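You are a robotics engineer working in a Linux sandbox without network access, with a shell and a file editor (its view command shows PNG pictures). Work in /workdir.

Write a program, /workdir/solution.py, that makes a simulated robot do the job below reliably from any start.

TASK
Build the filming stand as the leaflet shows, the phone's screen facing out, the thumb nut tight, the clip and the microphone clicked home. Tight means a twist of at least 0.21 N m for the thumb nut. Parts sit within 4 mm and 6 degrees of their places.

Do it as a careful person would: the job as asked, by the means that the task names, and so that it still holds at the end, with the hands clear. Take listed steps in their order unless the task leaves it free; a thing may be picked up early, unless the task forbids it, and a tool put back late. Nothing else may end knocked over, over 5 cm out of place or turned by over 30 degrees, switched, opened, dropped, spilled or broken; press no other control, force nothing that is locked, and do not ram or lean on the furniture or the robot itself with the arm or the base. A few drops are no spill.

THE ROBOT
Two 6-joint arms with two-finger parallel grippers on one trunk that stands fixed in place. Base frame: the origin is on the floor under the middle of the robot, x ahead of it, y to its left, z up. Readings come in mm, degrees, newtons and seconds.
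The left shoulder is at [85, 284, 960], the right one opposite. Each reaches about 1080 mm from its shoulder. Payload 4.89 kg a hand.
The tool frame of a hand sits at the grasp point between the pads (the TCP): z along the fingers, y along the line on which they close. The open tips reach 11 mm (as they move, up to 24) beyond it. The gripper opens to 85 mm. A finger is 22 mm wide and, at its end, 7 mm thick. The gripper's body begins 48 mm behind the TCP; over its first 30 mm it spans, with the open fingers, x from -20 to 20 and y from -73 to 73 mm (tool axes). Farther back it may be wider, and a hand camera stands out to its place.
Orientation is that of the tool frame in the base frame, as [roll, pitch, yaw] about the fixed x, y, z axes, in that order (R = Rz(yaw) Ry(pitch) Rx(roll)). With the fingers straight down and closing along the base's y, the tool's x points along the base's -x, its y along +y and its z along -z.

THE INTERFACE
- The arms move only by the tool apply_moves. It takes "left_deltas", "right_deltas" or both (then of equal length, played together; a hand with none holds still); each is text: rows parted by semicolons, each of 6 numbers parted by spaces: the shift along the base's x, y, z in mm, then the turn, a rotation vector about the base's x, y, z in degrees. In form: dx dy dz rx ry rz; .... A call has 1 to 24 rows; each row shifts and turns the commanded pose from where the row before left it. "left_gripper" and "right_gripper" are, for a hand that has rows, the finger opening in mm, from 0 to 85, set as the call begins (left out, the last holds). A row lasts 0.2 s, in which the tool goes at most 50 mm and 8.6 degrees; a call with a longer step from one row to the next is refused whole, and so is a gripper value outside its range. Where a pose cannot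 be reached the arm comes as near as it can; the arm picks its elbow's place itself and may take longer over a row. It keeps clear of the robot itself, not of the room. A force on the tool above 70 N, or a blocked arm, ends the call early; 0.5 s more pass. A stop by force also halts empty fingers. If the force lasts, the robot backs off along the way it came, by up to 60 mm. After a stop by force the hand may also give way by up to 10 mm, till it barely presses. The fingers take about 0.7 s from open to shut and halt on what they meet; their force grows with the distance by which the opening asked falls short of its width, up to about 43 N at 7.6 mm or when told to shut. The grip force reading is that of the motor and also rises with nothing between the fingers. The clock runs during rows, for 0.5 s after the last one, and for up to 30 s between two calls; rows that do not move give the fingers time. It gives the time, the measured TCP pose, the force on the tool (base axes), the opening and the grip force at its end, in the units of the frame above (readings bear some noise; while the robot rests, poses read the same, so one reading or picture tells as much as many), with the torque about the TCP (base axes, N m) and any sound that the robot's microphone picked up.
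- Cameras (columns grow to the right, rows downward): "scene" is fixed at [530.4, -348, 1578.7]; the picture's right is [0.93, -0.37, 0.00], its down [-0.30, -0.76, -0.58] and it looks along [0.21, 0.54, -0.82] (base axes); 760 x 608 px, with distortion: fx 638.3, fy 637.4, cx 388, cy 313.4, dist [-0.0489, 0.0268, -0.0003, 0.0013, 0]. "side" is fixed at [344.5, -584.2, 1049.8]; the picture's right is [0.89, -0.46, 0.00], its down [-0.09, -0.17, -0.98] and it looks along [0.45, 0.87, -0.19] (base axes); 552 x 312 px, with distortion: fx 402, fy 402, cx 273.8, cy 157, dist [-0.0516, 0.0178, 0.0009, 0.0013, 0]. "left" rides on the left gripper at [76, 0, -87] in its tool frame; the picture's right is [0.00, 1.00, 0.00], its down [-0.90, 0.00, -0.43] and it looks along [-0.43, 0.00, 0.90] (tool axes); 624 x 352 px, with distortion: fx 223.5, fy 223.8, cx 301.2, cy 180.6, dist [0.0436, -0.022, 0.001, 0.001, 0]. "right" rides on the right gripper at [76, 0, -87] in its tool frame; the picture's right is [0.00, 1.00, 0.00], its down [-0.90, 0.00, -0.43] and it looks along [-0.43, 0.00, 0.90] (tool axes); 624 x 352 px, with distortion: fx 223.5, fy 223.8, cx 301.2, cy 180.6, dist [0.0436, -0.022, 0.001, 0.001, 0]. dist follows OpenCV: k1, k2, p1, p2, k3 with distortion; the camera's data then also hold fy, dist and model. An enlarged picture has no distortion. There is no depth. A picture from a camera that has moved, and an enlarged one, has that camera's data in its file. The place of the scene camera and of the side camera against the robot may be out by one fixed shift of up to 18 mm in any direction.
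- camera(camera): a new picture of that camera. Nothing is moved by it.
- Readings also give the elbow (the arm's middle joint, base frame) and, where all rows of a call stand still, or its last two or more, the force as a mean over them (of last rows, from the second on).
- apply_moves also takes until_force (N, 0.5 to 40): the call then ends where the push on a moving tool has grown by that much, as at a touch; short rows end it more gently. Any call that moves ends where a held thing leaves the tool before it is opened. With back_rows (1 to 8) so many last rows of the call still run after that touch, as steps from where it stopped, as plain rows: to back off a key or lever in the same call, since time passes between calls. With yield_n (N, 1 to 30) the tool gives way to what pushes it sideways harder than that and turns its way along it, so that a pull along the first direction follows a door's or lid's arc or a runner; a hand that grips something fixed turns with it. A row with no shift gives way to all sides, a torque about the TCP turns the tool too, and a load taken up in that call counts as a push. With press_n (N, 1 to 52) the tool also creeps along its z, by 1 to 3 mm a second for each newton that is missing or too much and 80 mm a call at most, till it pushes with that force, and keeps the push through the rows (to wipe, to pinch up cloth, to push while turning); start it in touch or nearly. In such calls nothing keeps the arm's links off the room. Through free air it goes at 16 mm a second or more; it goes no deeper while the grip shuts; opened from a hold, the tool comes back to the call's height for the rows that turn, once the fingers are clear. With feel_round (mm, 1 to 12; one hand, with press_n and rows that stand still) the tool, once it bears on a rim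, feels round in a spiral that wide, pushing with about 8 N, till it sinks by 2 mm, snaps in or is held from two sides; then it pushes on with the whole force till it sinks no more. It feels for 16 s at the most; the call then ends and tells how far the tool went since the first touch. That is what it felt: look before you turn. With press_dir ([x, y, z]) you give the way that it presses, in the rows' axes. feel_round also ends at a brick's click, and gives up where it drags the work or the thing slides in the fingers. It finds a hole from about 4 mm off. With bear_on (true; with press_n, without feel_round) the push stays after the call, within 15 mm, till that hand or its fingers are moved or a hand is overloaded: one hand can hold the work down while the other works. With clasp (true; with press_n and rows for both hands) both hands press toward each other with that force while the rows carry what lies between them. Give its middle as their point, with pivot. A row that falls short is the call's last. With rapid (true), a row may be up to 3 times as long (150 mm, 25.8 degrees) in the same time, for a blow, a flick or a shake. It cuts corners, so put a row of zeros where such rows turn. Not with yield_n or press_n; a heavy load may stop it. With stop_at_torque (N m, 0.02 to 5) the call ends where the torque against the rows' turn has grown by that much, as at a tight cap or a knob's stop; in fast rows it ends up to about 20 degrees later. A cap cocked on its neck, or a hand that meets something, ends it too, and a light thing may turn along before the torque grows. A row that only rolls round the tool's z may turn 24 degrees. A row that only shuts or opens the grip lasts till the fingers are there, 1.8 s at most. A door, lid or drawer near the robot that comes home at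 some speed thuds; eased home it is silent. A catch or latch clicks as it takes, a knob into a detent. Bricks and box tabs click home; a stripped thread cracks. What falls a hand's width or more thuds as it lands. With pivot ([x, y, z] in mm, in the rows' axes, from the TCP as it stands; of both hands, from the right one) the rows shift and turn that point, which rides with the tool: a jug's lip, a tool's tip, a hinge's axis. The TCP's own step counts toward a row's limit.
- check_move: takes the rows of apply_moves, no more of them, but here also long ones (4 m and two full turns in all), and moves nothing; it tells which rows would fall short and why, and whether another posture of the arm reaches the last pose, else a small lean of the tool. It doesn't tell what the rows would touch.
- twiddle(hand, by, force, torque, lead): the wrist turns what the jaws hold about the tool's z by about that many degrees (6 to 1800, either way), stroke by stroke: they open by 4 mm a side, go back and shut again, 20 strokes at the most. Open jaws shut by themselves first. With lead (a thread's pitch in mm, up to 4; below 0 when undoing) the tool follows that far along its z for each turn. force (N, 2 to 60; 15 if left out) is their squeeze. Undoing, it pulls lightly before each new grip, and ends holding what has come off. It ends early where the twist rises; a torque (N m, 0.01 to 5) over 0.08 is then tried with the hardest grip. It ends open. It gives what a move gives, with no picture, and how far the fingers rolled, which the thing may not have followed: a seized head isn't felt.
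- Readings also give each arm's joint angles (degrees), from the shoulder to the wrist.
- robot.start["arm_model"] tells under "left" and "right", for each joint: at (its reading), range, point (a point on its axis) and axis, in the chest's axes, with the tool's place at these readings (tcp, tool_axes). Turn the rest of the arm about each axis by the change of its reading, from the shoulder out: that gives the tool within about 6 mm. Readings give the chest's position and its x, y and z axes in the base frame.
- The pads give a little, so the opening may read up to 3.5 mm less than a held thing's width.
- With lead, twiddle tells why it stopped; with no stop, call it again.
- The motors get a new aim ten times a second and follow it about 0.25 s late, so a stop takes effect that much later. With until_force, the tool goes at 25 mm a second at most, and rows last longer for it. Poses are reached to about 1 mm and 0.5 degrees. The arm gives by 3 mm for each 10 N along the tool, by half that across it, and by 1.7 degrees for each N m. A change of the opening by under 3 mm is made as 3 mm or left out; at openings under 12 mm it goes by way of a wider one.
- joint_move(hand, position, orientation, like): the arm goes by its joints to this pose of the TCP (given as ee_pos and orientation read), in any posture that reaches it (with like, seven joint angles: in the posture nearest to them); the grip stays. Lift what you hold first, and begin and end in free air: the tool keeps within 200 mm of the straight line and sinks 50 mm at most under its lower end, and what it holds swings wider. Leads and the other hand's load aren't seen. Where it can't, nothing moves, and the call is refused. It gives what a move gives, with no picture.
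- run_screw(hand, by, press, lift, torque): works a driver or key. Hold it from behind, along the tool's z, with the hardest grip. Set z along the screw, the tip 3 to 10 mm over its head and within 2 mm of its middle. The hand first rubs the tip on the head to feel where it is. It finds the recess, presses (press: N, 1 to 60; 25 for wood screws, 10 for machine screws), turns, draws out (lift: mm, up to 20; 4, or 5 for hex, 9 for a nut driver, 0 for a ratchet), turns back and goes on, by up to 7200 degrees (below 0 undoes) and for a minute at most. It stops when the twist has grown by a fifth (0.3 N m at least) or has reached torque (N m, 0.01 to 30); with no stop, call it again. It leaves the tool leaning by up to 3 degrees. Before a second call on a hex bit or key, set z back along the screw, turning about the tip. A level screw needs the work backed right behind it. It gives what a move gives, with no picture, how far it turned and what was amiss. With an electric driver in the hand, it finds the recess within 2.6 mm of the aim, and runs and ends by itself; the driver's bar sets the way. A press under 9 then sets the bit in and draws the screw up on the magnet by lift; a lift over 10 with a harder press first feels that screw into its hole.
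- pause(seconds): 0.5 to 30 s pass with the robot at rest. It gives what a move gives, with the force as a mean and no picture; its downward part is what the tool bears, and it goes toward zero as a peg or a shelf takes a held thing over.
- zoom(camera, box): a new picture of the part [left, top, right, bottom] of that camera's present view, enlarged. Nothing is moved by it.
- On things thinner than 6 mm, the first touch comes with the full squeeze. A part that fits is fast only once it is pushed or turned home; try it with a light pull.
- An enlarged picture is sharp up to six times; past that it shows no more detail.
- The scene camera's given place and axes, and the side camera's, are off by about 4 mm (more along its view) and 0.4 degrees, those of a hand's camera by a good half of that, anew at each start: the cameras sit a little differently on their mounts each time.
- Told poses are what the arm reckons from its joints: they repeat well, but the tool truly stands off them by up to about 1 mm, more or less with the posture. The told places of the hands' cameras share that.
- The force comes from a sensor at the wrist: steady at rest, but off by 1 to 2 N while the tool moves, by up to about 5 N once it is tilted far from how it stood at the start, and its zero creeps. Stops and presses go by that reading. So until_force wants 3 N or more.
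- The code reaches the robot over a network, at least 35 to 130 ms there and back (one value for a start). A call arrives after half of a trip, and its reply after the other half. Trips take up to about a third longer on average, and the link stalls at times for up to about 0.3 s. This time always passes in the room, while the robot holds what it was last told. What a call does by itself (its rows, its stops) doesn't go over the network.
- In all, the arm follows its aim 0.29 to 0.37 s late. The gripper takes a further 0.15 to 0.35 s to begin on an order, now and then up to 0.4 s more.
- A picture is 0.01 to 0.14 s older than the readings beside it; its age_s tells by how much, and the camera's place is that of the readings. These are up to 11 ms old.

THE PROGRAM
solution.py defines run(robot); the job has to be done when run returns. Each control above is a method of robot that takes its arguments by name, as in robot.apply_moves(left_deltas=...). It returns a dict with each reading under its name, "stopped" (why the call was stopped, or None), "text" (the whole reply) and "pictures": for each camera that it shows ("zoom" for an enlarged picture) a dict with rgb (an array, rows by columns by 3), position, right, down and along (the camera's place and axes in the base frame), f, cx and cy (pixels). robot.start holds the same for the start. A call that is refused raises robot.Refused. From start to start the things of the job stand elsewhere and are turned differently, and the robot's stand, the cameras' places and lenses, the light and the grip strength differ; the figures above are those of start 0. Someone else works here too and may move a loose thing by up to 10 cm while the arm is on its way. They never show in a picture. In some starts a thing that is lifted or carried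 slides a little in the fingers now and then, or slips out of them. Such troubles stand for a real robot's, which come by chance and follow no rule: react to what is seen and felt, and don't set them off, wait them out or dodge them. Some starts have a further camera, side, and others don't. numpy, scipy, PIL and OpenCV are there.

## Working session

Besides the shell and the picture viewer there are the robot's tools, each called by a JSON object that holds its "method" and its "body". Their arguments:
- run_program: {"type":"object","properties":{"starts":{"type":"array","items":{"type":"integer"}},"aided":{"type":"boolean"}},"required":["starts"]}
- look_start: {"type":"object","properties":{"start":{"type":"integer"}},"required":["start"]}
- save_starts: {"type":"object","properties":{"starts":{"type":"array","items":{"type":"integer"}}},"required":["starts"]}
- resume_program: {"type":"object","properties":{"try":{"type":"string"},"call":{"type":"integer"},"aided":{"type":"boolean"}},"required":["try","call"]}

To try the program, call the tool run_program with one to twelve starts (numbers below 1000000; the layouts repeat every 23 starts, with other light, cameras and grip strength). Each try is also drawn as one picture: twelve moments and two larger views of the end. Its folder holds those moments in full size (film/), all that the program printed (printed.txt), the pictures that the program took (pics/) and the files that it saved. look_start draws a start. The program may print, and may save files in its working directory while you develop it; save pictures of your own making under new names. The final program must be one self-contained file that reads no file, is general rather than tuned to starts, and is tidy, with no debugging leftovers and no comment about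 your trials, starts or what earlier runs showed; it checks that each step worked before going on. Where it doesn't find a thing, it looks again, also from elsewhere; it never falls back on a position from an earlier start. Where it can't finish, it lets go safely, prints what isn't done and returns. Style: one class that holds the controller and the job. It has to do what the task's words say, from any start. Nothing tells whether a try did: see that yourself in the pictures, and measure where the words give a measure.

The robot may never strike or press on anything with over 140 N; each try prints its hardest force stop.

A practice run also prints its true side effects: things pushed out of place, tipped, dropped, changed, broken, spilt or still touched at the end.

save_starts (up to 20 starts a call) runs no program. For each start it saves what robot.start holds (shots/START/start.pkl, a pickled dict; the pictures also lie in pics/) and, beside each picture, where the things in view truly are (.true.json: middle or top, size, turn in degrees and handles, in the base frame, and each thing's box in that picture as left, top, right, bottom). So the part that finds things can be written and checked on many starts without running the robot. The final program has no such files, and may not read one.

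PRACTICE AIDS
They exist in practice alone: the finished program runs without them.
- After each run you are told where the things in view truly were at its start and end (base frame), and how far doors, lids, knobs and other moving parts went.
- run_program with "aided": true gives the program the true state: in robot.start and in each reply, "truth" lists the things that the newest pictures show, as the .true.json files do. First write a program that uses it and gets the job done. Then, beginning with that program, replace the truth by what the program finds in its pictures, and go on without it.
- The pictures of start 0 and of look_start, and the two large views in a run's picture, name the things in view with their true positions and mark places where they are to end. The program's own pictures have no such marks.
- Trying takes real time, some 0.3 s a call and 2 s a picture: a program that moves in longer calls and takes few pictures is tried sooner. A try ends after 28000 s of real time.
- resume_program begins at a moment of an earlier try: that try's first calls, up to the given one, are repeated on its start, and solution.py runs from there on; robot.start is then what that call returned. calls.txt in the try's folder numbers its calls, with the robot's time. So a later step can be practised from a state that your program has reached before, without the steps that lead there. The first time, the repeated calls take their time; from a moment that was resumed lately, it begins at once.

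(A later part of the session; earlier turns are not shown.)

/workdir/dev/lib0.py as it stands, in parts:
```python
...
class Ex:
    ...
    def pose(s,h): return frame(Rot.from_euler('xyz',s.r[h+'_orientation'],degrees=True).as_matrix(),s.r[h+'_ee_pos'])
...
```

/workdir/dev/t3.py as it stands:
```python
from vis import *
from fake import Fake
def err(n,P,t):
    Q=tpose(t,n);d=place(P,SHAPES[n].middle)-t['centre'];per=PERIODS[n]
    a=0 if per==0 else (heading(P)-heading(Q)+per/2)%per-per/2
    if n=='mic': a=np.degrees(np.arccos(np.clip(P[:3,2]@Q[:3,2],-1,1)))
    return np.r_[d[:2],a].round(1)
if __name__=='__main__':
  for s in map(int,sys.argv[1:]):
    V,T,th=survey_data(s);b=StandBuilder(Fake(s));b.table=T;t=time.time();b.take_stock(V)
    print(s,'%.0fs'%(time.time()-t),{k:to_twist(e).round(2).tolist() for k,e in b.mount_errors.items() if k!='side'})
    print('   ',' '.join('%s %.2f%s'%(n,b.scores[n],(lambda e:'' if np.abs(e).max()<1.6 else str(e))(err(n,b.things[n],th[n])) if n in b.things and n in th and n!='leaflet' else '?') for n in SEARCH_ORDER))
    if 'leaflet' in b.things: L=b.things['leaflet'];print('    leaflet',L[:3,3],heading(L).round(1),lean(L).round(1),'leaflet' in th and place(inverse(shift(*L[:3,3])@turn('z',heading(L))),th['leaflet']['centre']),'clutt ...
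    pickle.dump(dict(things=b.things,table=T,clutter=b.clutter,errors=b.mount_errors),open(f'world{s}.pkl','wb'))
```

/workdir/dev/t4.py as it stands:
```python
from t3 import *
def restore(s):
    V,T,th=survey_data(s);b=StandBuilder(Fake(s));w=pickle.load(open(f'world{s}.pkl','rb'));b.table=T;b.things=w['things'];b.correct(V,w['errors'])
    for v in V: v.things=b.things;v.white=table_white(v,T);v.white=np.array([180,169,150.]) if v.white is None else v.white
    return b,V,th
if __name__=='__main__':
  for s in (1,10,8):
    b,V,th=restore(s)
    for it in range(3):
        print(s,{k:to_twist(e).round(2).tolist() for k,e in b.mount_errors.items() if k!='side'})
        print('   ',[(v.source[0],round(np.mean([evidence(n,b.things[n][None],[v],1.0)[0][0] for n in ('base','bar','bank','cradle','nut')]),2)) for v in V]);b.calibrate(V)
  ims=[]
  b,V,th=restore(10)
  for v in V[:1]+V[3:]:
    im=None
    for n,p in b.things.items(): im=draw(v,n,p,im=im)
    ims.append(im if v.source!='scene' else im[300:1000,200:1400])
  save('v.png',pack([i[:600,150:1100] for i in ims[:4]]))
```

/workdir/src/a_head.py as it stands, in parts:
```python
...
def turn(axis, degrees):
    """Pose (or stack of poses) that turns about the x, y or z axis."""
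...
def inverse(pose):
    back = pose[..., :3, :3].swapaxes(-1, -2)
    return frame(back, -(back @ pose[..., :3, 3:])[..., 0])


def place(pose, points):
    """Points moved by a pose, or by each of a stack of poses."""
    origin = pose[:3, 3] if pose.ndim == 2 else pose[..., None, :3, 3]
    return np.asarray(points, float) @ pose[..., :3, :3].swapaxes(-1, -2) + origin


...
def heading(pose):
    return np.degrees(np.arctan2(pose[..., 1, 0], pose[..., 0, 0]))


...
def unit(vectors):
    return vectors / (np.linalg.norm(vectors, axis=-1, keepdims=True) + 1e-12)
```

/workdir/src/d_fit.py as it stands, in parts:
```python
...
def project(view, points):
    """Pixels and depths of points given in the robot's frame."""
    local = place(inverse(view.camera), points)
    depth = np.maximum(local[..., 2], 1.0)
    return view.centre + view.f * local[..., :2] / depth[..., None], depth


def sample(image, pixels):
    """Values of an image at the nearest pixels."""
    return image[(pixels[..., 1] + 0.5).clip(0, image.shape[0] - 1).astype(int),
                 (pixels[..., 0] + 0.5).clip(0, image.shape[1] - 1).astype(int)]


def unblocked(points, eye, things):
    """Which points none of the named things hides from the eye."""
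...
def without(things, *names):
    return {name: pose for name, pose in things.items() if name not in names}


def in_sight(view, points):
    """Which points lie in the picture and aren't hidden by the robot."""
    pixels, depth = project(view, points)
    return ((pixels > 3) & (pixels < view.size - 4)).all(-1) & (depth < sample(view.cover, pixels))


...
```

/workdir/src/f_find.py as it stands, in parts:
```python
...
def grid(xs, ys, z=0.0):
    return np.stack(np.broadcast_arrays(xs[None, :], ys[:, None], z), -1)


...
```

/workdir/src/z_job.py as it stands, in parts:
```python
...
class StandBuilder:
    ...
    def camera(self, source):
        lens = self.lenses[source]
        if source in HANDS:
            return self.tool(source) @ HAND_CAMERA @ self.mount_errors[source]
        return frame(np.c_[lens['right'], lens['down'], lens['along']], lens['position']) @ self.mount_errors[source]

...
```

View /workdir/dev/v.png

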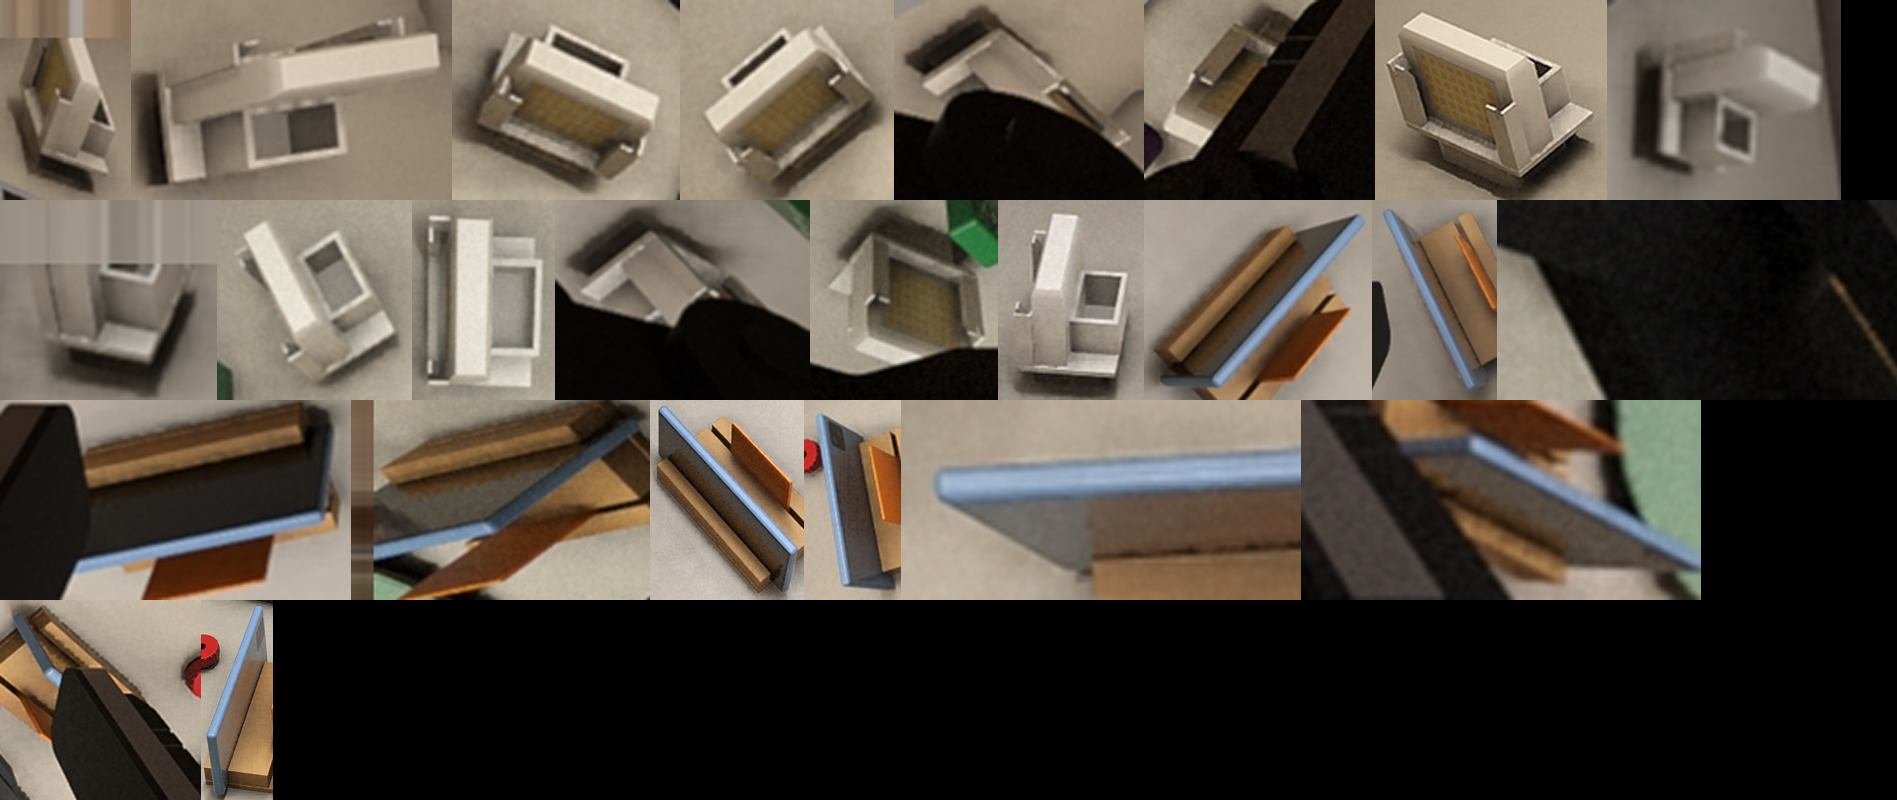

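```bash
cd /workdir/dev; cat > t5.py <<'EOF'
from t4 import *
R=[]
for s in range(12):
    b,V,th=restore(s);pose=b.things['phone']
    if abs((heading(pose)-th['phone']['yaw']+180)%360-180)>90: pose=pose@turn('z',180)
    for view in V:
        facing = -unit(place(inverse(pose), view.camera[:3, 3]) - SHAPES['phone'].middle)[1]
        spots = grid(np.linspace(-66, 66, 12), np.array([30.0, 44, 56,63]), -3.7 * np.sign(facing))
        points = place(pose, spots.reshape(-1, 3)[:, [0, 2, 1]])
        seen = in_sight(view, points) & unblocked(points, view.camera[:3, 3], without(view.things, 'phone'))
        if seen.mean()>.3 and abs(facing)>.1:
            c=sample(view.tone,project(view,points[seen])[0])/view.white
            R.append((facing,s,*np.median(c,0),np.percentile(c[:,2]-c[:,0],80),np.percentile(c[:,2],50)))
for r in sorted(R): print('%.2f s%d  %.2f %.2f %.2f | %.2f'%r[:6])
EOF
python3 t5.py | pr -2 -t -w 100
```

```text
-0.64 s9  0.34 0.36 0.40 | 0.12			  0.25 s11  0.51 0.39 0.26 | -0.05
-0.48 s9  0.51 0.49 0.53 | 0.09			  0.26 s7  0.54 0.51 0.48 | -0.04
-0.46 s10  0.41 0.39 0.42 | 0.07		  0.28 s5  0.45 0.44 0.43 | -0.03
-0.42 s4  0.44 0.41 0.41 | 0.08			  0.29 s11  0.48 0.48 0.45 | -0.03
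-0.31 s2  0.47 0.41 0.40 | 0.02			  0.29 s3  0.53 0.49 0.45 | 0.03
-0.31 s9  0.51 0.45 0.44 | 0.10			  0.31 s11  0.40 0.33 0.24 | -0.04
-0.29 s2  0.56 0.49 0.49 | 0.07			  0.33 s2  0.40 0.37 0.35 | -0.02
-0.28 s7  0.47 0.41 0.38 | 0.02			  0.34 s0  0.43 0.39 0.37 | -0.04
-0.27 s5  0.50 0.44 0.43 | 0.01			  0.34 s1  0.44 0.41 0.38 | -0.05
-0.26 s10  0.56 0.49 0.46 | 0.04		  0.35 s0  0.39 0.36 0.34 | -0.02
-0.24 s10  0.69 0.61 0.57 | 0.06		  0.38 s3  0.36 0.34 0.32 | -0.03
-0.22 s8  0.63 0.55 0.54 | 0.01			  0.44 s4  0.34 0.32 0.30 | -0.04
-0.17 s11  0.68 0.71 0.87 | 0.41		  0.47 s6  0.28 0.26 0.24 | -0.03
-0.17 s6  0.75 0.63 0.59 | -0.00		  0.50 s5  0.23 0.23 0.23 | -0.00
-0.15 s0  0.63 0.54 0.49 | 0.01			  0.51 s8  0.19 0.19 0.18 | -0.01
0.14 s6	 0.54 0.47 0.36 | -0.05			  0.52 s1  0.23 0.21 0.20 | -0.01
0.17 s7	 0.68 0.64 0.62 | -0.01			  0.53 s2  0.20 0.18 0.17 | -0.01
0.17 s0	 0.73 0.66 0.49 | -0.03			  0.56 s6  0.22 0.20 0.18 | -0.02
0.18 s9	 0.56 0.45 0.30 | -0.11			  0.56 s7  0.26 0.23 0.21 | -0.03
0.18 s2	 0.61 0.50 0.37 | -0.03			  0.57 s11  0.21 0.20 0.20 | -0.00
0.20 s8	 0.56 0.47 0.38 | -0.05			  0.59 s1  0.19 0.18 0.17 | -0.01
0.21 s5	 0.49 0.42 0.32 | -0.05			  0.62 s3  0.22 0.21 0.20 | -0.01
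0.21 s8	 0.49 0.39 0.30 | -0.06			  0.66 s7  0.20 0.18 0.18 | -0.01
0.22 s4	 0.60 0.51 0.43 | -0.01			  0.68 s0  0.19 0.18 0.18 | -0.00
0.25 s9	 0.46 0.38 0.31 | -0.04			  0.70 s4  0.20 0.19 0.19 | -0.01
```

```bash
cd /workdir; ls; wc -l src/*.py dev/*.py; cat solution.py
```

```text
dev
pics
runs
shots
solution.py
src
start0
    78 src/a_head.py
   164 src/b_shape.py
    65 src/c_parts.py
   177 src/d_fit.py
    90 src/e_arm.py
   300 src/f_find.py
   123 src/g_plan.py
   198 src/z_job.py
    15 dev/cal1.py
    12 dev/cal2.py
    24 dev/cal3.py
    61 dev/dims.py
    42 dev/ex0.py
    20 dev/fake.py
    25 dev/leaf.py
    90 dev/lib0.py
    88 dev/mech.py
    12 dev/mont.py
    34 dev/par.py
     8 dev/show.py
    19 dev/t1.py
     7 dev/t2.py
    14 dev/t3.py
    18 dev/t4.py
    14 dev/t5.py
    53 dev/tri1.py
    38 dev/u.py
    43 dev/vis.py
  1832 total
import sys; sys.path.insert(0,'/workdir/dev')
from vis import *
class Spy:
    def __init__(s,r): s.r=r;s.start=r.start;s.truth={}
    def __getattr__(s,k):
        def f(**a):
            o=getattr(s.r,k)(**a)
            for t in o.get('truth') or []: s.truth[SHORT.get(t['name'],t['name'])]=t
            if o.get('stopped'): print('stopped',o['stopped'])
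            return o
        return f
def run(robot):
    robot=Spy(robot);b=StandBuilder(robot);t=time.time();V=b.survey()
    pickle.dump(dict(views=[slim(v) for v in V],table=b.table,truth=robot.truth),open('survey.pkl','wb'))
    print(len(V),b.reading['time'],round(time.time()-t))
```

```bash
cd /workdir; cat src/a_head.py src/b_shape.py src/c_parts.py
```

```text
"""Builds the filming stand of the leaflet with a two-armed robot.

Parts are found by fitting edge models to camera pictures. Every grasp and path is
planned against a model of the room, and every step is measured before the next one.
Units are millimetres, degrees and newtons; poses are 4x4 matrices.
"""
from itertools import product
from types import SimpleNamespace

import cv2
import numpy as np
from scipy.spatial import ConvexHull
from scipy.spatial.transform import Rotation


# ---------------------------------------------------------------- rigid motions

def turn(axis, degrees):
    """Pose (or stack of poses) that turns about the x, y or z axis."""
    i, j = {'x': (1, 2), 'y': (2, 0), 'z': (0, 1)}[axis]
    c, s = np.cos(np.radians(degrees)), np.sin(np.radians(degrees))
    pose = np.tile(np.eye(4), np.shape(degrees) + (1, 1))
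    pose[..., i, i], pose[..., i, j], pose[..., j, i], pose[..., j, j] = c, -s, s, c
    return pose


def shift(x=0.0, y=0.0, z=0.0):
    origin = np.stack(np.broadcast_arrays(x, y, z), -1)
    return frame(np.eye(3), origin)


def frame(rotation, origin):
    pose = np.tile(np.eye(4), np.shape(origin)[:-1] + (1, 1))
    pose[..., :3, :3], pose[..., :3, 3] = rotation, origin
    return pose


def inverse(pose):
    back = pose[..., :3, :3].swapaxes(-1, -2)
    return frame(back, -(back @ pose[..., :3, 3:])[..., 0])


def place(pose, points):
    """Points moved by a pose, or by each of a stack of poses."""
    origin = pose[:3, 3] if pose.ndim == 2 else pose[..., None, :3, 3]
    return np.asarray(points, float) @ pose[..., :3, :3].swapaxes(-1, -2) + origin


def from_twist(twist):
    """Pose from a shift and a rotation vector."""
    return frame(Rotation.from_rotvec(twist[3:], degrees=True).as_matrix(), twist[:3])


def to_twist(pose):
    return np.r_[pose[:3, 3], Rotation.from_matrix(pose[:3, :3]).as_rotvec(degrees=True)]


def pose_step(start, end):
    """Shift and turn, along and about the robot's axes, from one pose to another."""
    return to_twist(frame(end[:3, :3] @ start[:3, :3].T, end[:3, 3] - start[:3, 3]))


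def apply_step(pose, step):
    return frame(from_twist(step)[:3, :3] @ pose[:3, :3], pose[:3, 3] + step[:3])


def heading(pose):
    return np.degrees(np.arctan2(pose[..., 1, 0], pose[..., 0, 0]))


def lean(pose):
    """Angle between a pose's z axis and the vertical."""
    return np.degrees(np.arccos(np.clip(pose[..., 2, 2], -1, 1)))


def unit(vectors):
    return vectors / (np.linalg.norm(vectors, axis=-1, keepdims=True) + 1e-12)


# ---------------------------------------------------------------- solid models

def outline(width, depth, z, radius=0.0, steps=4):
    """Corner points of a level rectangle with rounded corners."""
    angles = np.linspace(0, np.pi / 2, steps + 1)
    x = width / 2 - radius + radius * np.cos(angles)
    y = depth / 2 - radius + radius * np.sin(angles)
    return np.vstack([np.c_[a * x, b * y, 0 * x + z] for a, b in product((-1, 1), repeat=2)])


def block(width, depth, low, high, x=0.0, y=0.0, radius=0.0, chamfer=0.0):
    """Upright prism, optionally with rounded corners and a chamfered top."""
    rings = [outline(width, depth, z, radius) for z in (low, high - chamfer)]
    rings.append(outline(width - 2 * chamfer, depth - 2 * chamfer, high, max(radius - chamfer, 0)))
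    return np.vstack(rings) + [x, y, 0]


def pillow(width, depth, low, high, radius, y=0.0):
    """Box with all its edges rounded."""
    rings = []
    for angle in np.linspace(0, np.pi / 2, 5):
        inset, rise = radius * (1 - np.cos(angle)), radius * (1 - np.sin(angle))
        rings += [outline(width - 2 * inset, depth - 2 * inset, z, radius - inset)
                  for z in (low + rise, high - rise)]
    return np.vstack(rings) + [0, y, 0]


def lathe(*profile, x=0.0):
    """Solid of revolution through (diameter, height) pairs."""
    return np.vstack([outline(d, d, z, d / 2, steps=8) for d, z in profile]) + [x, 0, 0]


def convex(points):
    """Face planes and edges (two ends, two face normals) of the hull of some points."""
    hull = ConvexHull(np.unique(np.round(points, 6), axis=0))
    edges = []
    for face, neighbours in enumerate(hull.neighbors):
        for corner, other in enumerate(neighbours):
            normals = hull.equations[[face, other], :3]
            if other > face and normals[0] @ normals[1] < 0.9999:
                edges.append([*hull.points[np.delete(hull.simplices[face], corner)], *normals])
    return SimpleNamespace(planes=np.unique(np.round(hull.equations, 4), axis=0),
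                           edges=np.array(edges), corners=hull.points[hull.vertices])


def depth_inside(solid, points):
    return -(points @ solid.planes[:, :3].T + solid.planes[:, 3]).max(1)


def contains(bodies, points):
    inside = np.zeros(len(points), bool)
    for solid, hole in bodies:
        inside |= (depth_inside(solid, points) > 0) & (hole is None or depth_inside(hole, points) < 0)
    return inside


def edge_samples(solid, spacing):
    """Rows of (point, tangent, one normal, the other normal, length) along all edges."""
    rows = []
    for start, end, one, other in solid.edges:
        length = np.linalg.norm(end - start)
        count = int(np.ceil(length / spacing))
        rows += [[*start + (end - start) * (i + 0.5) / count, *(end - start) / length,
                  *one, *other, length / count] for i in range(count)]
    return np.array(rows)


def model(*pieces, spacing=2.0):
    """Edge model of a union of convex pieces; a pair of pieces is a solid and its hole."""
    bodies = [(convex(p[0]), convex(p[1])) if isinstance(p, tuple) else (convex(p), None)
              for p in pieces]
    rows = np.vstack([edge_samples(s, spacing) for body in bodies for s in body if s is not None])
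    point, tangent, one, other = (rows[:, i:i + 3] for i in (0, 3, 6, 9))
    sharp = (one * other).sum(1) < np.cos(np.radians(24))
    # An edge is real unless the material around it is solid, empty or one flat face.
    middle, across = unit(one + other), unit(one - other)
    ring = np.array([contains(bodies, point + 0.2 * (np.cos(a) * middle + np.sin(a) * across))
                     for a in np.radians(np.arange(3, 360, 15))])
    filled = ring.sum(0)
    real = (filled > 0) & (filled < len(ring)) & (~sharp | (2 * filled != len(ring)))
    corners = np.vstack([solid.corners for solid, _ in bodies])
    return SimpleNamespace(
        bodies=bodies, point=point[real], tangent=tangent[real], one=one[real], other=other[real],
        sharp=sharp[real], weight=rows[real, 12] / spacing, corners=corners, templates={},
        middle=(corners.min(0) + corners.max(0)) / 2, half=np.ptp(corners, axis=0) / 2,
        boxes=np.array([rounded_box(solid.corners) for solid, _ in bodies]))


def rounded_box(corners):
    """Middle, half sizes and radius of the upright edges of the box around some points."""
    middle, half = (corners.min(0) + corners.max(0)) / 2, np.ptp(corners, axis=0) / 2
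    gap = half[:2].sum() - np.abs(corners - middle)[:, :2].sum(1).max()
    return np.r_[middle, half, min(gap / (2 - np.sqrt(2)), *half[:2])]


def crossing(solid, points, rays, grow):
    """Distances along the rays at which they enter and leave a convex solid."""
    gap = points @ solid.planes[:, :3].T + solid.planes[:, 3] - grow
    rate = rays @ solid.planes[:, :3].T + 1e-9
    distance = -gap / rate
    return (np.where(rate < 0, distance, 0).max(1).clip(0), np.where(rate > 0, distance, 1e9).min(1))


def hidden(shape, points, eye, grow=-0.05):
    """Which points the shape hides from the eye, all given in the shape's frame."""
    rays = unit(eye - points)
    near = np.linalg.norm(np.cross(shape.middle - points, rays), axis=1) < np.linalg.norm(shape.half) + 1
    points, rays, blocked = points[near], rays[near], np.zeros(len(points), bool)
    for solid, hole in shape.bodies if near.any() else ():
        enter, leave = crossing(solid, points, rays, grow)
        through = leave > enter
        if hole is not None:
            first, last = crossing(hole, points, rays, 0.02)
            through &= (enter < first) | (leave > last)
        blocked[near] |= through
    return blocked


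def visible(shape, eye):
    """Indices of the edge samples that show from the eye, given in the shape's frame."""
    rays = eye - shape.point
    rim = (rays * shape.one).sum(1) * (rays * shape.other).sum(1) < 0
    index = np.flatnonzero(shape.sharp | rim)
    return index[~hidden(shape, shape.point[index], eye)]



def box_gaps(boxes, points):
    """Signed distance of each point from the nearest of some rounded boxes."""
    beyond = np.abs(points[:, None] - boxes[:, :3]) - boxes[:, 3:6]
    x, y, z = beyond[..., 0] + boxes[:, 6], beyond[..., 1] + boxes[:, 6], beyond[..., 2]
    side = np.hypot(x.clip(0), y.clip(0)) + np.maximum(x, y).clip(None, 0) - boxes[:, 6]
    return (np.hypot(side.clip(0), z.clip(0)) + np.maximum(side, z).clip(None, 0)).min(1)


def clearance(centres, radii, things, far=30.0):
    """Least gap, up to far, between each set of balls and a list of (shape, pose)."""
    gaps, radii = np.full(centres.shape[:-1], far), np.broadcast_to(radii, centres.shape[:-1])
    flat = centres.reshape(-1, 3)
    low, high = flat.min(0, initial=1e6) - radii.max(initial=0), flat.max(0, initial=-1e6) + radii.max(initial=0)
    for shape, pose in things:
        middle, half = place(pose, shape.middle), np.abs(pose[:3, :3]) @ shape.half + far
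        if (middle + half > low).all() and (middle - half < high).all():
            local = place(inverse(pose), flat).reshape(centres.shape)
            beyond = np.abs(local - shape.middle) - shape.half
            near = np.maximum(np.maximum(beyond[..., 0], beyond[..., 1]), beyond[..., 2]) < radii + far
            gaps[near] = np.minimum(gaps[near], box_gaps(shape.boxes, local[near]) - radii[near])
    return gaps.min(-1)


def obstacle(boxes):
    """A shape that is only to be kept clear of, from rows of rounded boxes."""
    low, high = (boxes[:, :3] - boxes[:, 3:6]).min(0), (boxes[:, :3] + boxes[:, 3:6]).max(0)
    return SimpleNamespace(boxes=boxes, middle=(low + high) / 2, half=(high - low) / 2)


def spread_out(points, count):
    """Indices of some points that cover them all evenly."""
    chosen, distance = [], np.full(len(points), np.inf)
    for _ in range(count):
        chosen.append(distance.argmax())
        distance = np.minimum(distance, np.linalg.norm(points - points[chosen[-1]], axis=1))
    return np.array(chosen)

# ---------------------------------------------------------------- the parts
# Each part stands on z = 0 the way it is mounted, its length along x and its front toward -y.

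def wall(x, y, z, bevel=None):
    """Box between pairs of limits; bevel = (axis, end, width, height) cuts a lead-in at its top."""
    corners = np.array(list(product(x, y, z)), float)
    if bevel is None:
        return corners
    axis, end, width, height = bevel
    limits = (x, y)[axis]
    cut = (corners[:, axis] == limits[end]) & (corners[:, 2] == z[1])
    lower, inner = corners[cut] - [0, 0, height], corners[cut].copy()
    inner[:, axis] += width * np.sign(limits[1 - end] - limits[end])
    return np.vstack([corners[~cut], lower, inner])


def both_ends(*pieces):
    return [piece * [side, 1, 1] for piece in pieces for side in (1, -1)]


SHAPES = {
    'base': model(
        block(160, 125, 2.1, 16, radius=18),
        (block(99.3, 29.4, 16, 33.5, y=-36, radius=3), block(94.1, 24.1, 16, 33.5, y=-36)),
        block(21.7, 14.7, 16, 70.9, y=30, chamfer=1.3), spacing=3),
    'bank': model(pillow(91.85, 21.7, 0, 60, 4)),
    'pole': model(
        block(39.7, 31.7, 0, 62.4, radius=4.4), block(31.9, 24, 62.4, 119.9, radius=3),
        block(23.7, 11.8, 119.9, 131.4, chamfer=1.35), lathe((7.85, 131.4), (7.85, 141.4), (6, 144))),
    'bar': model(
        (block(265.6, 29.7, 0, 11.9, y=24.6, radius=9), block(24.8, 12.3, 0, 11.9, y=24.6)),
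        np.vstack([block(32, 21, 0, 11.9, y=-28.8, radius=8), block(32, 2, 0, 11.9, y=8.75)]),
        block(20, 8.7, 11.9, 28, y=-23.4, chamfer=1.0),
        block(19.5, 10, 11.9, 28, x=114, y=24.6, chamfer=1.0),
        lathe((6, 11.9), (6, 31), (3.5, 34), x=-114) + [0, 24.6, 0], spacing=2.5),
    'nut': model((lathe((31.7, 5.3), (31.7, 17)), lathe((9.3, 5.3), (9.3, 17))),
                 lathe((26, 0), (26, 5.3)), spacing=1.5),
    'cradle': model(
        block(40, 28, 0, 17.5, radius=4), block(156, 16.8, 17.5, 23.4), block(31.5, 7.7, 17.5, 94.5, y=9.5),
        block(17.8, 7, 94.5, 108.2, y=9.5, chamfer=1),
        *both_ends(wall((74.3, 78), (-8.4, 8.4), (23.4, 47.5), (0, 0, 2, 3)),
                   wall((64.7, 74.3), (-8.4, -4.65), (23.4, 47.5), (1, 1, 2, 3)),
                   wall((64.7, 74.3), (4.65, 8.4), (23.4, 47.5), (1, 0, 2, 3)))),
    'phone': model(pillow(147, 7.4, 0, 70.7, 3)),
    'clip': model(
        (block(27.8, 15.9, 0, 15.6, y=5.5, radius=3), block(18.9, 8.4, 0, 15.6, y=5.5)),
        pillow(27.8, 11.6, 0, 11.6, 1.8, y=-7.65), spacing=1.5),
    'light': model(
        block(50, 44, 0, 18, y=-0.7, radius=4), block(76, 55, 18, 21.1),
        np.vstack([block(71.7, 18.4, 21.1, 67.6, y=-8.55), block(66, 12.6, 67.6, 73.3, y=-8.55)]),
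        (block(46.2, 27, 21.1, 43.6, y=14.1), block(39.1, 21.1, 21.1, 43.6, y=14.1)),
        *both_ends(wall((32.75, 38), (-27.5, -17.75), (21.1, 57.7), (0, 0, 3.3, 6)),
                   wall((26.85, 32.75), (-27.5, -22.4), (21.1, 57.7), (1, 1, 3.3, 6)))),
    'battery': model(pillow(38, 19.6, 0, 55.7, 3)),
    'filter': model(pillow(64.2, 2.7, 0, 61.85, 0.7)),
    'mic': model(lathe((27.7, 0), (27.7, 11.7)), lathe((18, 11.7), (18, 57.7)),
                 lathe((17.1, 57.7), (17.1, 79.9), (12.2, 83.7))),
    'foam': model(lathe((36, 0), (36, 29), (35.2, 33.5), (33, 38), (29.2, 41.8), (24, 44.7), (17, 46.3), (8, 47))),
    'rest': model(
        wall((-60, 60), (-35, 35), (0, 6)), wall((-60, 60), (-35, -25), (6, 22)),
        wall((-60, 60), (-15, 17), (6, 22)), wall((-60, 60), (22, 35), (6, 22)), spacing=3),
    'leaflet': model(wall((-210, 210), (0, 2), (0, 299)), spacing=8),
    'table': model(wall((-670, 670), (-355, 355), (-1, 0)), spacing=10),
}
```

```bash
cd /workdir; cat src/d_fit.py src/e_arm.py
```

```text
# ---------------------------------------------------------------- fitting models to pictures

def make_view(source, picture, camera, centres, radii, things):
    """A picture with its camera's pose, the things known then and the depth of the robot in it."""
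    rgb = picture['rgb']
    view = SimpleNamespace(
        source=source, rgb=rgb, tone=cv2.GaussianBlur(rgb.astype(np.float32), (0, 0), 0.8), camera=camera,
        f=picture['f'], centre=np.array([picture['cx'], picture['cy']]), size=np.array(rgb.shape[1::-1]),
        cover=np.full(rgb.shape[:2], 1e6, np.float32), things=things, maps={}, white=None)
    rays, angles = centres - camera[:3, 3], np.radians(np.arange(0, 360, 30))[:, None]
    across = unit(np.cross(rays, camera[:3, 1] + 0.01))[:, None]
    rims = np.cos(angles) * across + np.sin(angles) * np.cross(unit(rays)[:, None], across)
    pixels, depths = project(view, centres[:, None] + (1.05 * radii[:, None, None] + 2) * rims)
    for i in np.argsort(-depths.mean(1)):
        if np.linalg.norm(rays[i]) > radii[i] and depths[i].max() > 20:
            cv2.fillConvexPoly(view.cover, contour(pixels[i]), float(depths[i].mean()))
    return view


def contour(pixels):
    return cv2.convexHull(pixels.clip(-3e4, 3e4).round().astype(np.int32))


def project(view, points):
    """Pixels and depths of points given in the robot's frame."""
    local = place(inverse(view.camera), points)
    depth = np.maximum(local[..., 2], 1.0)
    return view.centre + view.f * local[..., :2] / depth[..., None], depth


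def sample(image, pixels):
    """Values of an image at the nearest pixels."""
    return image[(pixels[..., 1] + 0.5).clip(0, image.shape[0] - 1).astype(int),
                 (pixels[..., 0] + 0.5).clip(0, image.shape[1] - 1).astype(int)]


def unblocked(points, eye, things):
    """Which points none of the named things hides from the eye."""
    seen = np.ones(len(points), bool)
    for name, pose in things.items():
        back = inverse(pose)
        seen[seen] = ~hidden(SHAPES[name], place(back, points[seen]), place(back, eye), -0.3)
    return seen


def without(things, *names):
    return {name: pose for name, pose in things.items() if name not in names}


def in_sight(view, points):
    """Which points lie in the picture and aren't hidden by the robot."""
    pixels, depth = project(view, points)
    return ((pixels > 3) & (pixels < view.size - 4)).all(-1) & (depth < sample(view.cover, pixels))


def edge_candidates(name, pose, view, reach):
    """The picture's edges within reach (mm) of each visible sample of a model's edges."""
    shape, eye = SHAPES[name], view.camera[:3, 3]
    index = visible(shape, place(inverse(pose), eye))
    points = place(pose, shape.point[index])
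    pixels, depth = project(view, points)
    along = project(view, points + shape.tangent[index] @ pose[:3, :3].T)[0] - pixels
    keep = in_sight(view, points) & (np.linalg.norm(along, axis=1) > 0.25 * view.f / depth)
    keep[keep] = unblocked(points[keep], eye, without(view.things, name))
    if keep.sum() < 5:
        return None
    index, pixels, along, scale = index[keep], pixels[keep], unit(along[keep]), view.f / depth[keep]
    normal = along[:, ::-1] * [1, -1]
    half = int(np.clip(reach * np.median(scale), 3, 45)) + 2
    steps = np.arange(-half, half + 1)
    profile = 0
    for aside in (-2, 0, 2):
        line = ((pixels + aside * along)[:, None] + steps[:, None] * normal[:, None]).astype(np.float32)
        profile += cv2.remap(view.tone, line[..., 0], line[..., 1], cv2.INTER_CUBIC,
                             borderMode=cv2.BORDER_REPLICATE) / 3
    slope = np.sqrt(((profile[:, 2:] - profile[:, :-2]) ** 2).mean(2)) / 2
    before, here, after = slope[:, :-2], slope[:, 1:-1], slope[:, 2:]
    contrast = here / (profile[:, 2:-2].mean(2) + 25)
    peaks = np.where((here > before) & (here >= after), contrast, 0)
    offset = steps[2:-2] + 0.5 * (before - after) / np.minimum(before - 2 * here + after, -1e-9)
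    best = np.argsort(-peaks, axis=1)[:, :6]
    peaks, offset = np.take_along_axis(peaks, best, 1), np.take_along_axis(offset, best, 1)
    floor = 0.008 + 2.0 * np.percentile(contrast, 25)
    strength = peaks ** 3 / (peaks ** 3 + floor ** 3) * (peaks / peaks[:, :1].clip(1e-6)) ** 0.3
    return SimpleNamespace(view=view, points=shape.point[index], length=shape.weight[index], normal=normal,
                           scale=scale, strength=strength,
                           found=(pixels * normal).sum(1)[:, None] + offset.clip(-half, half))


def edge_pull(match, in_camera, blur):
    """Per sample: gap to its edge (mm), its weight and the way (camera frame) that closes it."""
    view, local = match.view, place(in_camera, match.points)
    flat = local[:, :2] / local[:, 2:]
    gaps = (match.found - ((view.centre + view.f * flat) * match.normal).sum(1)[:, None])
    gaps /= match.scale[:, None]
    likely = match.strength * np.exp(-0.5 * (gaps / np.maximum(blur, 0.7 / match.scale[:, None])) ** 2)
    total = likely.sum(1)
    share = match.length / max(match.length.sum(), 40) * total / (total + 0.25)
    return SimpleNamespace(gap=(likely * gaps).sum(1) / (total + 1e-9), local=local, support=likely.max(1),
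                           way=np.c_[match.normal, -(match.normal * flat).sum(1)],
                           weight=share / (0.04 ** 2 + (0.08 / match.scale) ** 2))


def guess(name, pose, spread, views, pivot=None):
    """A pose to be refined in some views.

    spread: how far it may be off, as shifts along and turns about the axes of the frame
    pivot (by default the robot's axes at the part's middle).
    """
    pivot = shift(*place(pose, SHAPES[name].middle)) if pivot is None else pivot
    return SimpleNamespace(name=name, first=pose, pose=pose, spread=spread, views=views, pivot=pivot,
                           support=0.0, seen=0.0)


def fit(guesses, mounts=None, reach=2.5):
    """Moves the guesses till their models' edges lie on those in their views.

    mounts tells for each camera how far its pose may be off; the errors found are returned.
    Each guess gets its pose, its change, the doubt that remains, the number of edge samples
    in sight and the share of them that the pictures support.
    """
    sources = sorted({view.source for item in guesses for view in item.views})
    spreads = [item.spread for item in guesses] + [(mounts or {}).get(s, [1e-4] * 6) for s in sources]
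    prior = np.concatenate(spreads, dtype=float) ** -2
    state, normal = np.zeros((len(spreads), 6)), np.diag(prior)
    errors = {source: np.eye(4) for source in sources}

    def in_camera(item, view):
        return inverse(view.camera @ errors[view.source]) @ item.pose

    for span in (reach, min(reach, 1.2)):
        matches = [(i, edge_candidates(item.name, view.camera @ in_camera(item, view), view, span + 0.5))
                   for i, item in enumerate(guesses) for view in item.views]
        for blur in np.geomspace(span / 2, 0.2, 9):
            normal, pull, tally = np.diag(prior), -prior * state.ravel(), np.zeros((len(guesses), 2))
            for i, match in matches:
                if match is None:
                    continue
                item, view = guesses[i], match.view
                edge = edge_pull(match, in_camera(item, view), blur)
                to_pivot = inverse(item.pivot) @ view.camera @ errors[view.source]
                way = edge.way @ to_pivot[:3, :3].T
                slope = np.c_[way, np.radians(np.cross(place(to_pivot, edge.local) - state[i, :3], way)),
                              -edge.way, -np.radians(np.cross(edge.local, edge.way))]
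                columns = np.r_[6 * i + np.arange(6), 6 * (len(guesses) + sources.index(view.source)) + np.arange(6)]
                normal[np.ix_(columns, columns)] += slope.T @ (slope * edge.weight[:, None])
                pull[columns] += slope.T @ (edge.weight * edge.gap)
                tally[i] += edge.support @ match.length, match.length.sum()
            state += np.linalg.solve(normal, pull).reshape(-1, 6)
            errors = dict(zip(sources, map(from_twist, state[len(guesses):])))
            for item, change, (supported, seen) in zip(guesses, state, tally):
                item.pose = item.pivot @ from_twist(change) @ inverse(item.pivot) @ item.first
                item.change, item.support, item.seen = change, supported / max(seen, 1), seen
    for item, doubt in zip(guesses, np.sqrt(np.diag(np.linalg.inv(normal))).reshape(-1, 6)):
        item.doubt = doubt
    return errors


def stitch(tiles):
    """One picture from overlapping enlargements of the four quarters of a view."""
    f = np.mean([tile['f'] for tile in tiles])
    spans = np.array([[-tile['cx'], -tile['cy'], tile['rgb'].shape[1] - tile['cx'] - 1,
                       tile['rgb'].shape[0] - tile['cy'] - 1] for tile in tiles])
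    spans *= np.array([f / tile['f'] for tile in tiles])[:, None]
    low = np.sort(spans[:, :2], axis=0)[1]
    size = tuple((np.sort(spans[:, 2:], axis=0)[-2] - low).astype(int))
    total, weights = 0, 0
    for tile, span in zip(tiles, spans):
        warp = np.c_[np.eye(2) * f / tile['f'], span[:2] - low]
        ramp = np.outer(*(np.bartlett(n) + 1e-3 for n in tile['rgb'].shape[:2])) ** 4
        weight = cv2.warpAffine(ramp, warp, size)[..., None] + 1e-30
        total += weight * cv2.warpAffine(tile['rgb'], warp, size, flags=cv2.INTER_CUBIC,
                                         borderMode=cv2.BORDER_REPLICATE)
        weights += weight
    return dict(rgb=(total / weights).round().astype(np.uint8), f=f, cx=-low[0], cy=-low[1])


# ---------------------------------------------------------------- the arms
# The right arm is described; the left one is its mirror image.

HANDS = ('left', 'right')
OTHER = {'left': 'right', 'right': 'left'}
SIDE = {'left': np.diag([1.0, -1, 1, 1]), 'right': np.eye(4)}
ARM_FOOT = np.array([60.0, -420, 960])
JOINT_RANGE = np.array([[-150, -60, 14, -55, 22, -168], [150, 100, 152, 262, 158, 168]])
FLANGE = frame([[-1, 0, 0], [0, 0, 1], [0, 1, 0]], (0, 0, 0))
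DOWN = turn('y', 180)
HAND_CAMERA = frame(np.c_[(0, 1, 0), (-0.9026, 0, -0.4305), (-0.4305, 0, 0.9026)], (76, 0, -87))


def link_frames(joints):
    """Frames of the right arm's upper arm, forearm, two wrist links and tool."""
    q = np.moveaxis(np.asarray(joints, float), -1, 0)
    upper = shift(*ARM_FOOT) @ turn('z', q[0]) @ turn('y', q[1])
    fore = upper @ shift(z=425) @ turn('y', q[2])
    wrist = fore @ shift(0, 134, 392) @ turn('y', -q[3])
    neck = wrist @ shift(100) @ turn('x', -q[4]) @ FLANGE
    return upper, fore, wrist, neck, neck @ turn('z', q[5]) @ shift(z=242)


def tool_pose(hand, joints):
    return SIDE[hand] @ link_frames(joints)[-1] @ SIDE[hand]


def joints_for(hand, poses):
    """Joint angles of the elbow-up posture; NaN where a pose is out of the arm's range."""
    poses = SIDE[hand] @ poses @ SIDE[hand]
    wrist = poses[..., :3, 3] - 242 * poses[..., :3, 2] - ARM_FOOT
    radius = np.hypot(wrist[..., 0], wrist[..., 1])
    pan = np.degrees(np.arctan2(wrist[..., 1], wrist[..., 0]) - np.arcsin(134 / radius.clip(135)))
    local = turn('z', -pan) @ poses
    yaw = np.degrees(np.arccos(local[..., 1, 2].clip(-1, 1)))
    pitch = np.degrees(np.arctan2(-local[..., 0, 2], -local[..., 2, 2]))
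    roll = heading(inverse(turn('y', pitch) @ turn('x', -yaw) @ FLANGE) @ local)
    out = np.sqrt((radius ** 2 - 134 ** 2).clip(0)) - 100 * np.cos(np.radians(pitch))
    up = wrist[..., 2] + 100 * np.sin(np.radians(pitch))
    bend = np.arccos(((out ** 2 + up ** 2 - 425 ** 2 - 392 ** 2) / (2 * 425 * 392)).clip(-1, 1))
    lift = np.degrees(np.arctan2(out, up) - np.arctan2(392 * np.sin(bend), 425 + 392 * np.cos(bend)))
    joints = np.stack([pan, lift, np.degrees(bend), lift + np.degrees(bend) - pitch, yaw, roll], -1)
    valid = ((joints > JOINT_RANGE[0]) & (joints < JOINT_RANGE[1])).all(-1) & (radius > 200)
    return np.where(valid[..., None], joints, np.nan)


def beads(start, end, radius, count):
    """Rows of (x, y, z, radius): balls along a line."""
    return np.c_[np.linspace(start, end, count), np.full(count, radius)]


LINK_BALLS = (
    np.vstack([beads((0, 0, 0), (0, 160, 0), 66, 3), beads((0, 138, 70), (0, 138, 360), 52, 6),
               beads((0, 160, 425), (0, -5, 425), 66, 4)]),
    np.vstack([beads((0, 7, 70), (0, 7, 340), 46, 6), beads((0, -24, 392), (0, 70, 392), 45, 4)]),
    beads((-28, 0, 0), (50, 0, 0), 45, 3),
    beads((0, 0, -26), (0, 0, 130), 42, 7))


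def tip_reach(width):
    """How far the fingertips reach beyond the tool's origin at an opening."""
    return 24.2 - 57.3 + np.sqrt(57.3 ** 2 - (width / 2 - 5.5) ** 2)


def hand_balls(width):
    """Balls that fill the fingers, their links and the camera, in the tool's frame."""
    y, tip = width / 2, tip_reach(width)
    knuckle = (55 + 7 * width / 85, -63 - 24 * width / 85)
    finger = [beads((-7.6, y + 3.5, tip - 3.5), (7.6, y + 3.5, tip - 3.5), 3.5, 4),
              beads((-6, y + 10, tip - 10), (6, y + 10, tip - 10), 4, 3)]
    for x in (-1, 1):
        finger += [beads((7.6 * x, y + 3.5, tip - 11), (7.6 * x, y + 3.5, tip - 34), 3.5, 4),
                   beads((4 * x, y + 7.5, tip - 19), (4 * x, y + 7.5, tip - 31), 7, 2),
                   beads((6 * x, y + 15, tip - 46), (6 * x, y + 25, tip - 50), 8, 2),
                   beads((4 * x, y + 27, tip - 60), (4 * x, *knuckle), 9, 3),
                   beads((12 * x, y + 7.7, tip - 44), (12 * x, 13, -77), 7.5, 5)]
    finger = np.vstack(finger)
    return np.vstack([finger, finger * [1, -1, 1, 1], beads((0, -24, -76), (0, 24, -76), 21, 2),
                      beads((0, -10, -64), (0, 10, -64), 17, 2), beads((14, -13, -57), (14, 13, -57), 7, 3),
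                      beads((-42, -7, -95), (-42, 7, -95), 20, 2),
                      [[52, 0, -110, 12], [80, 0, -96, 24]]])


def arm_balls(hand, joints, tool_balls):
    """Centres (per posture) and radii of the balls of a whole arm, the tool's coming last."""
    groups = (*LINK_BALLS, tool_balls * [1, SIDE[hand][1, 1], 1, 1])
    centres = [place(link, balls[:, :3]) for link, balls in zip(link_frames(joints), groups)]
    return np.concatenate(centres, -2) * np.diag(SIDE[hand])[:3], np.vstack(groups)[:, 3]
```

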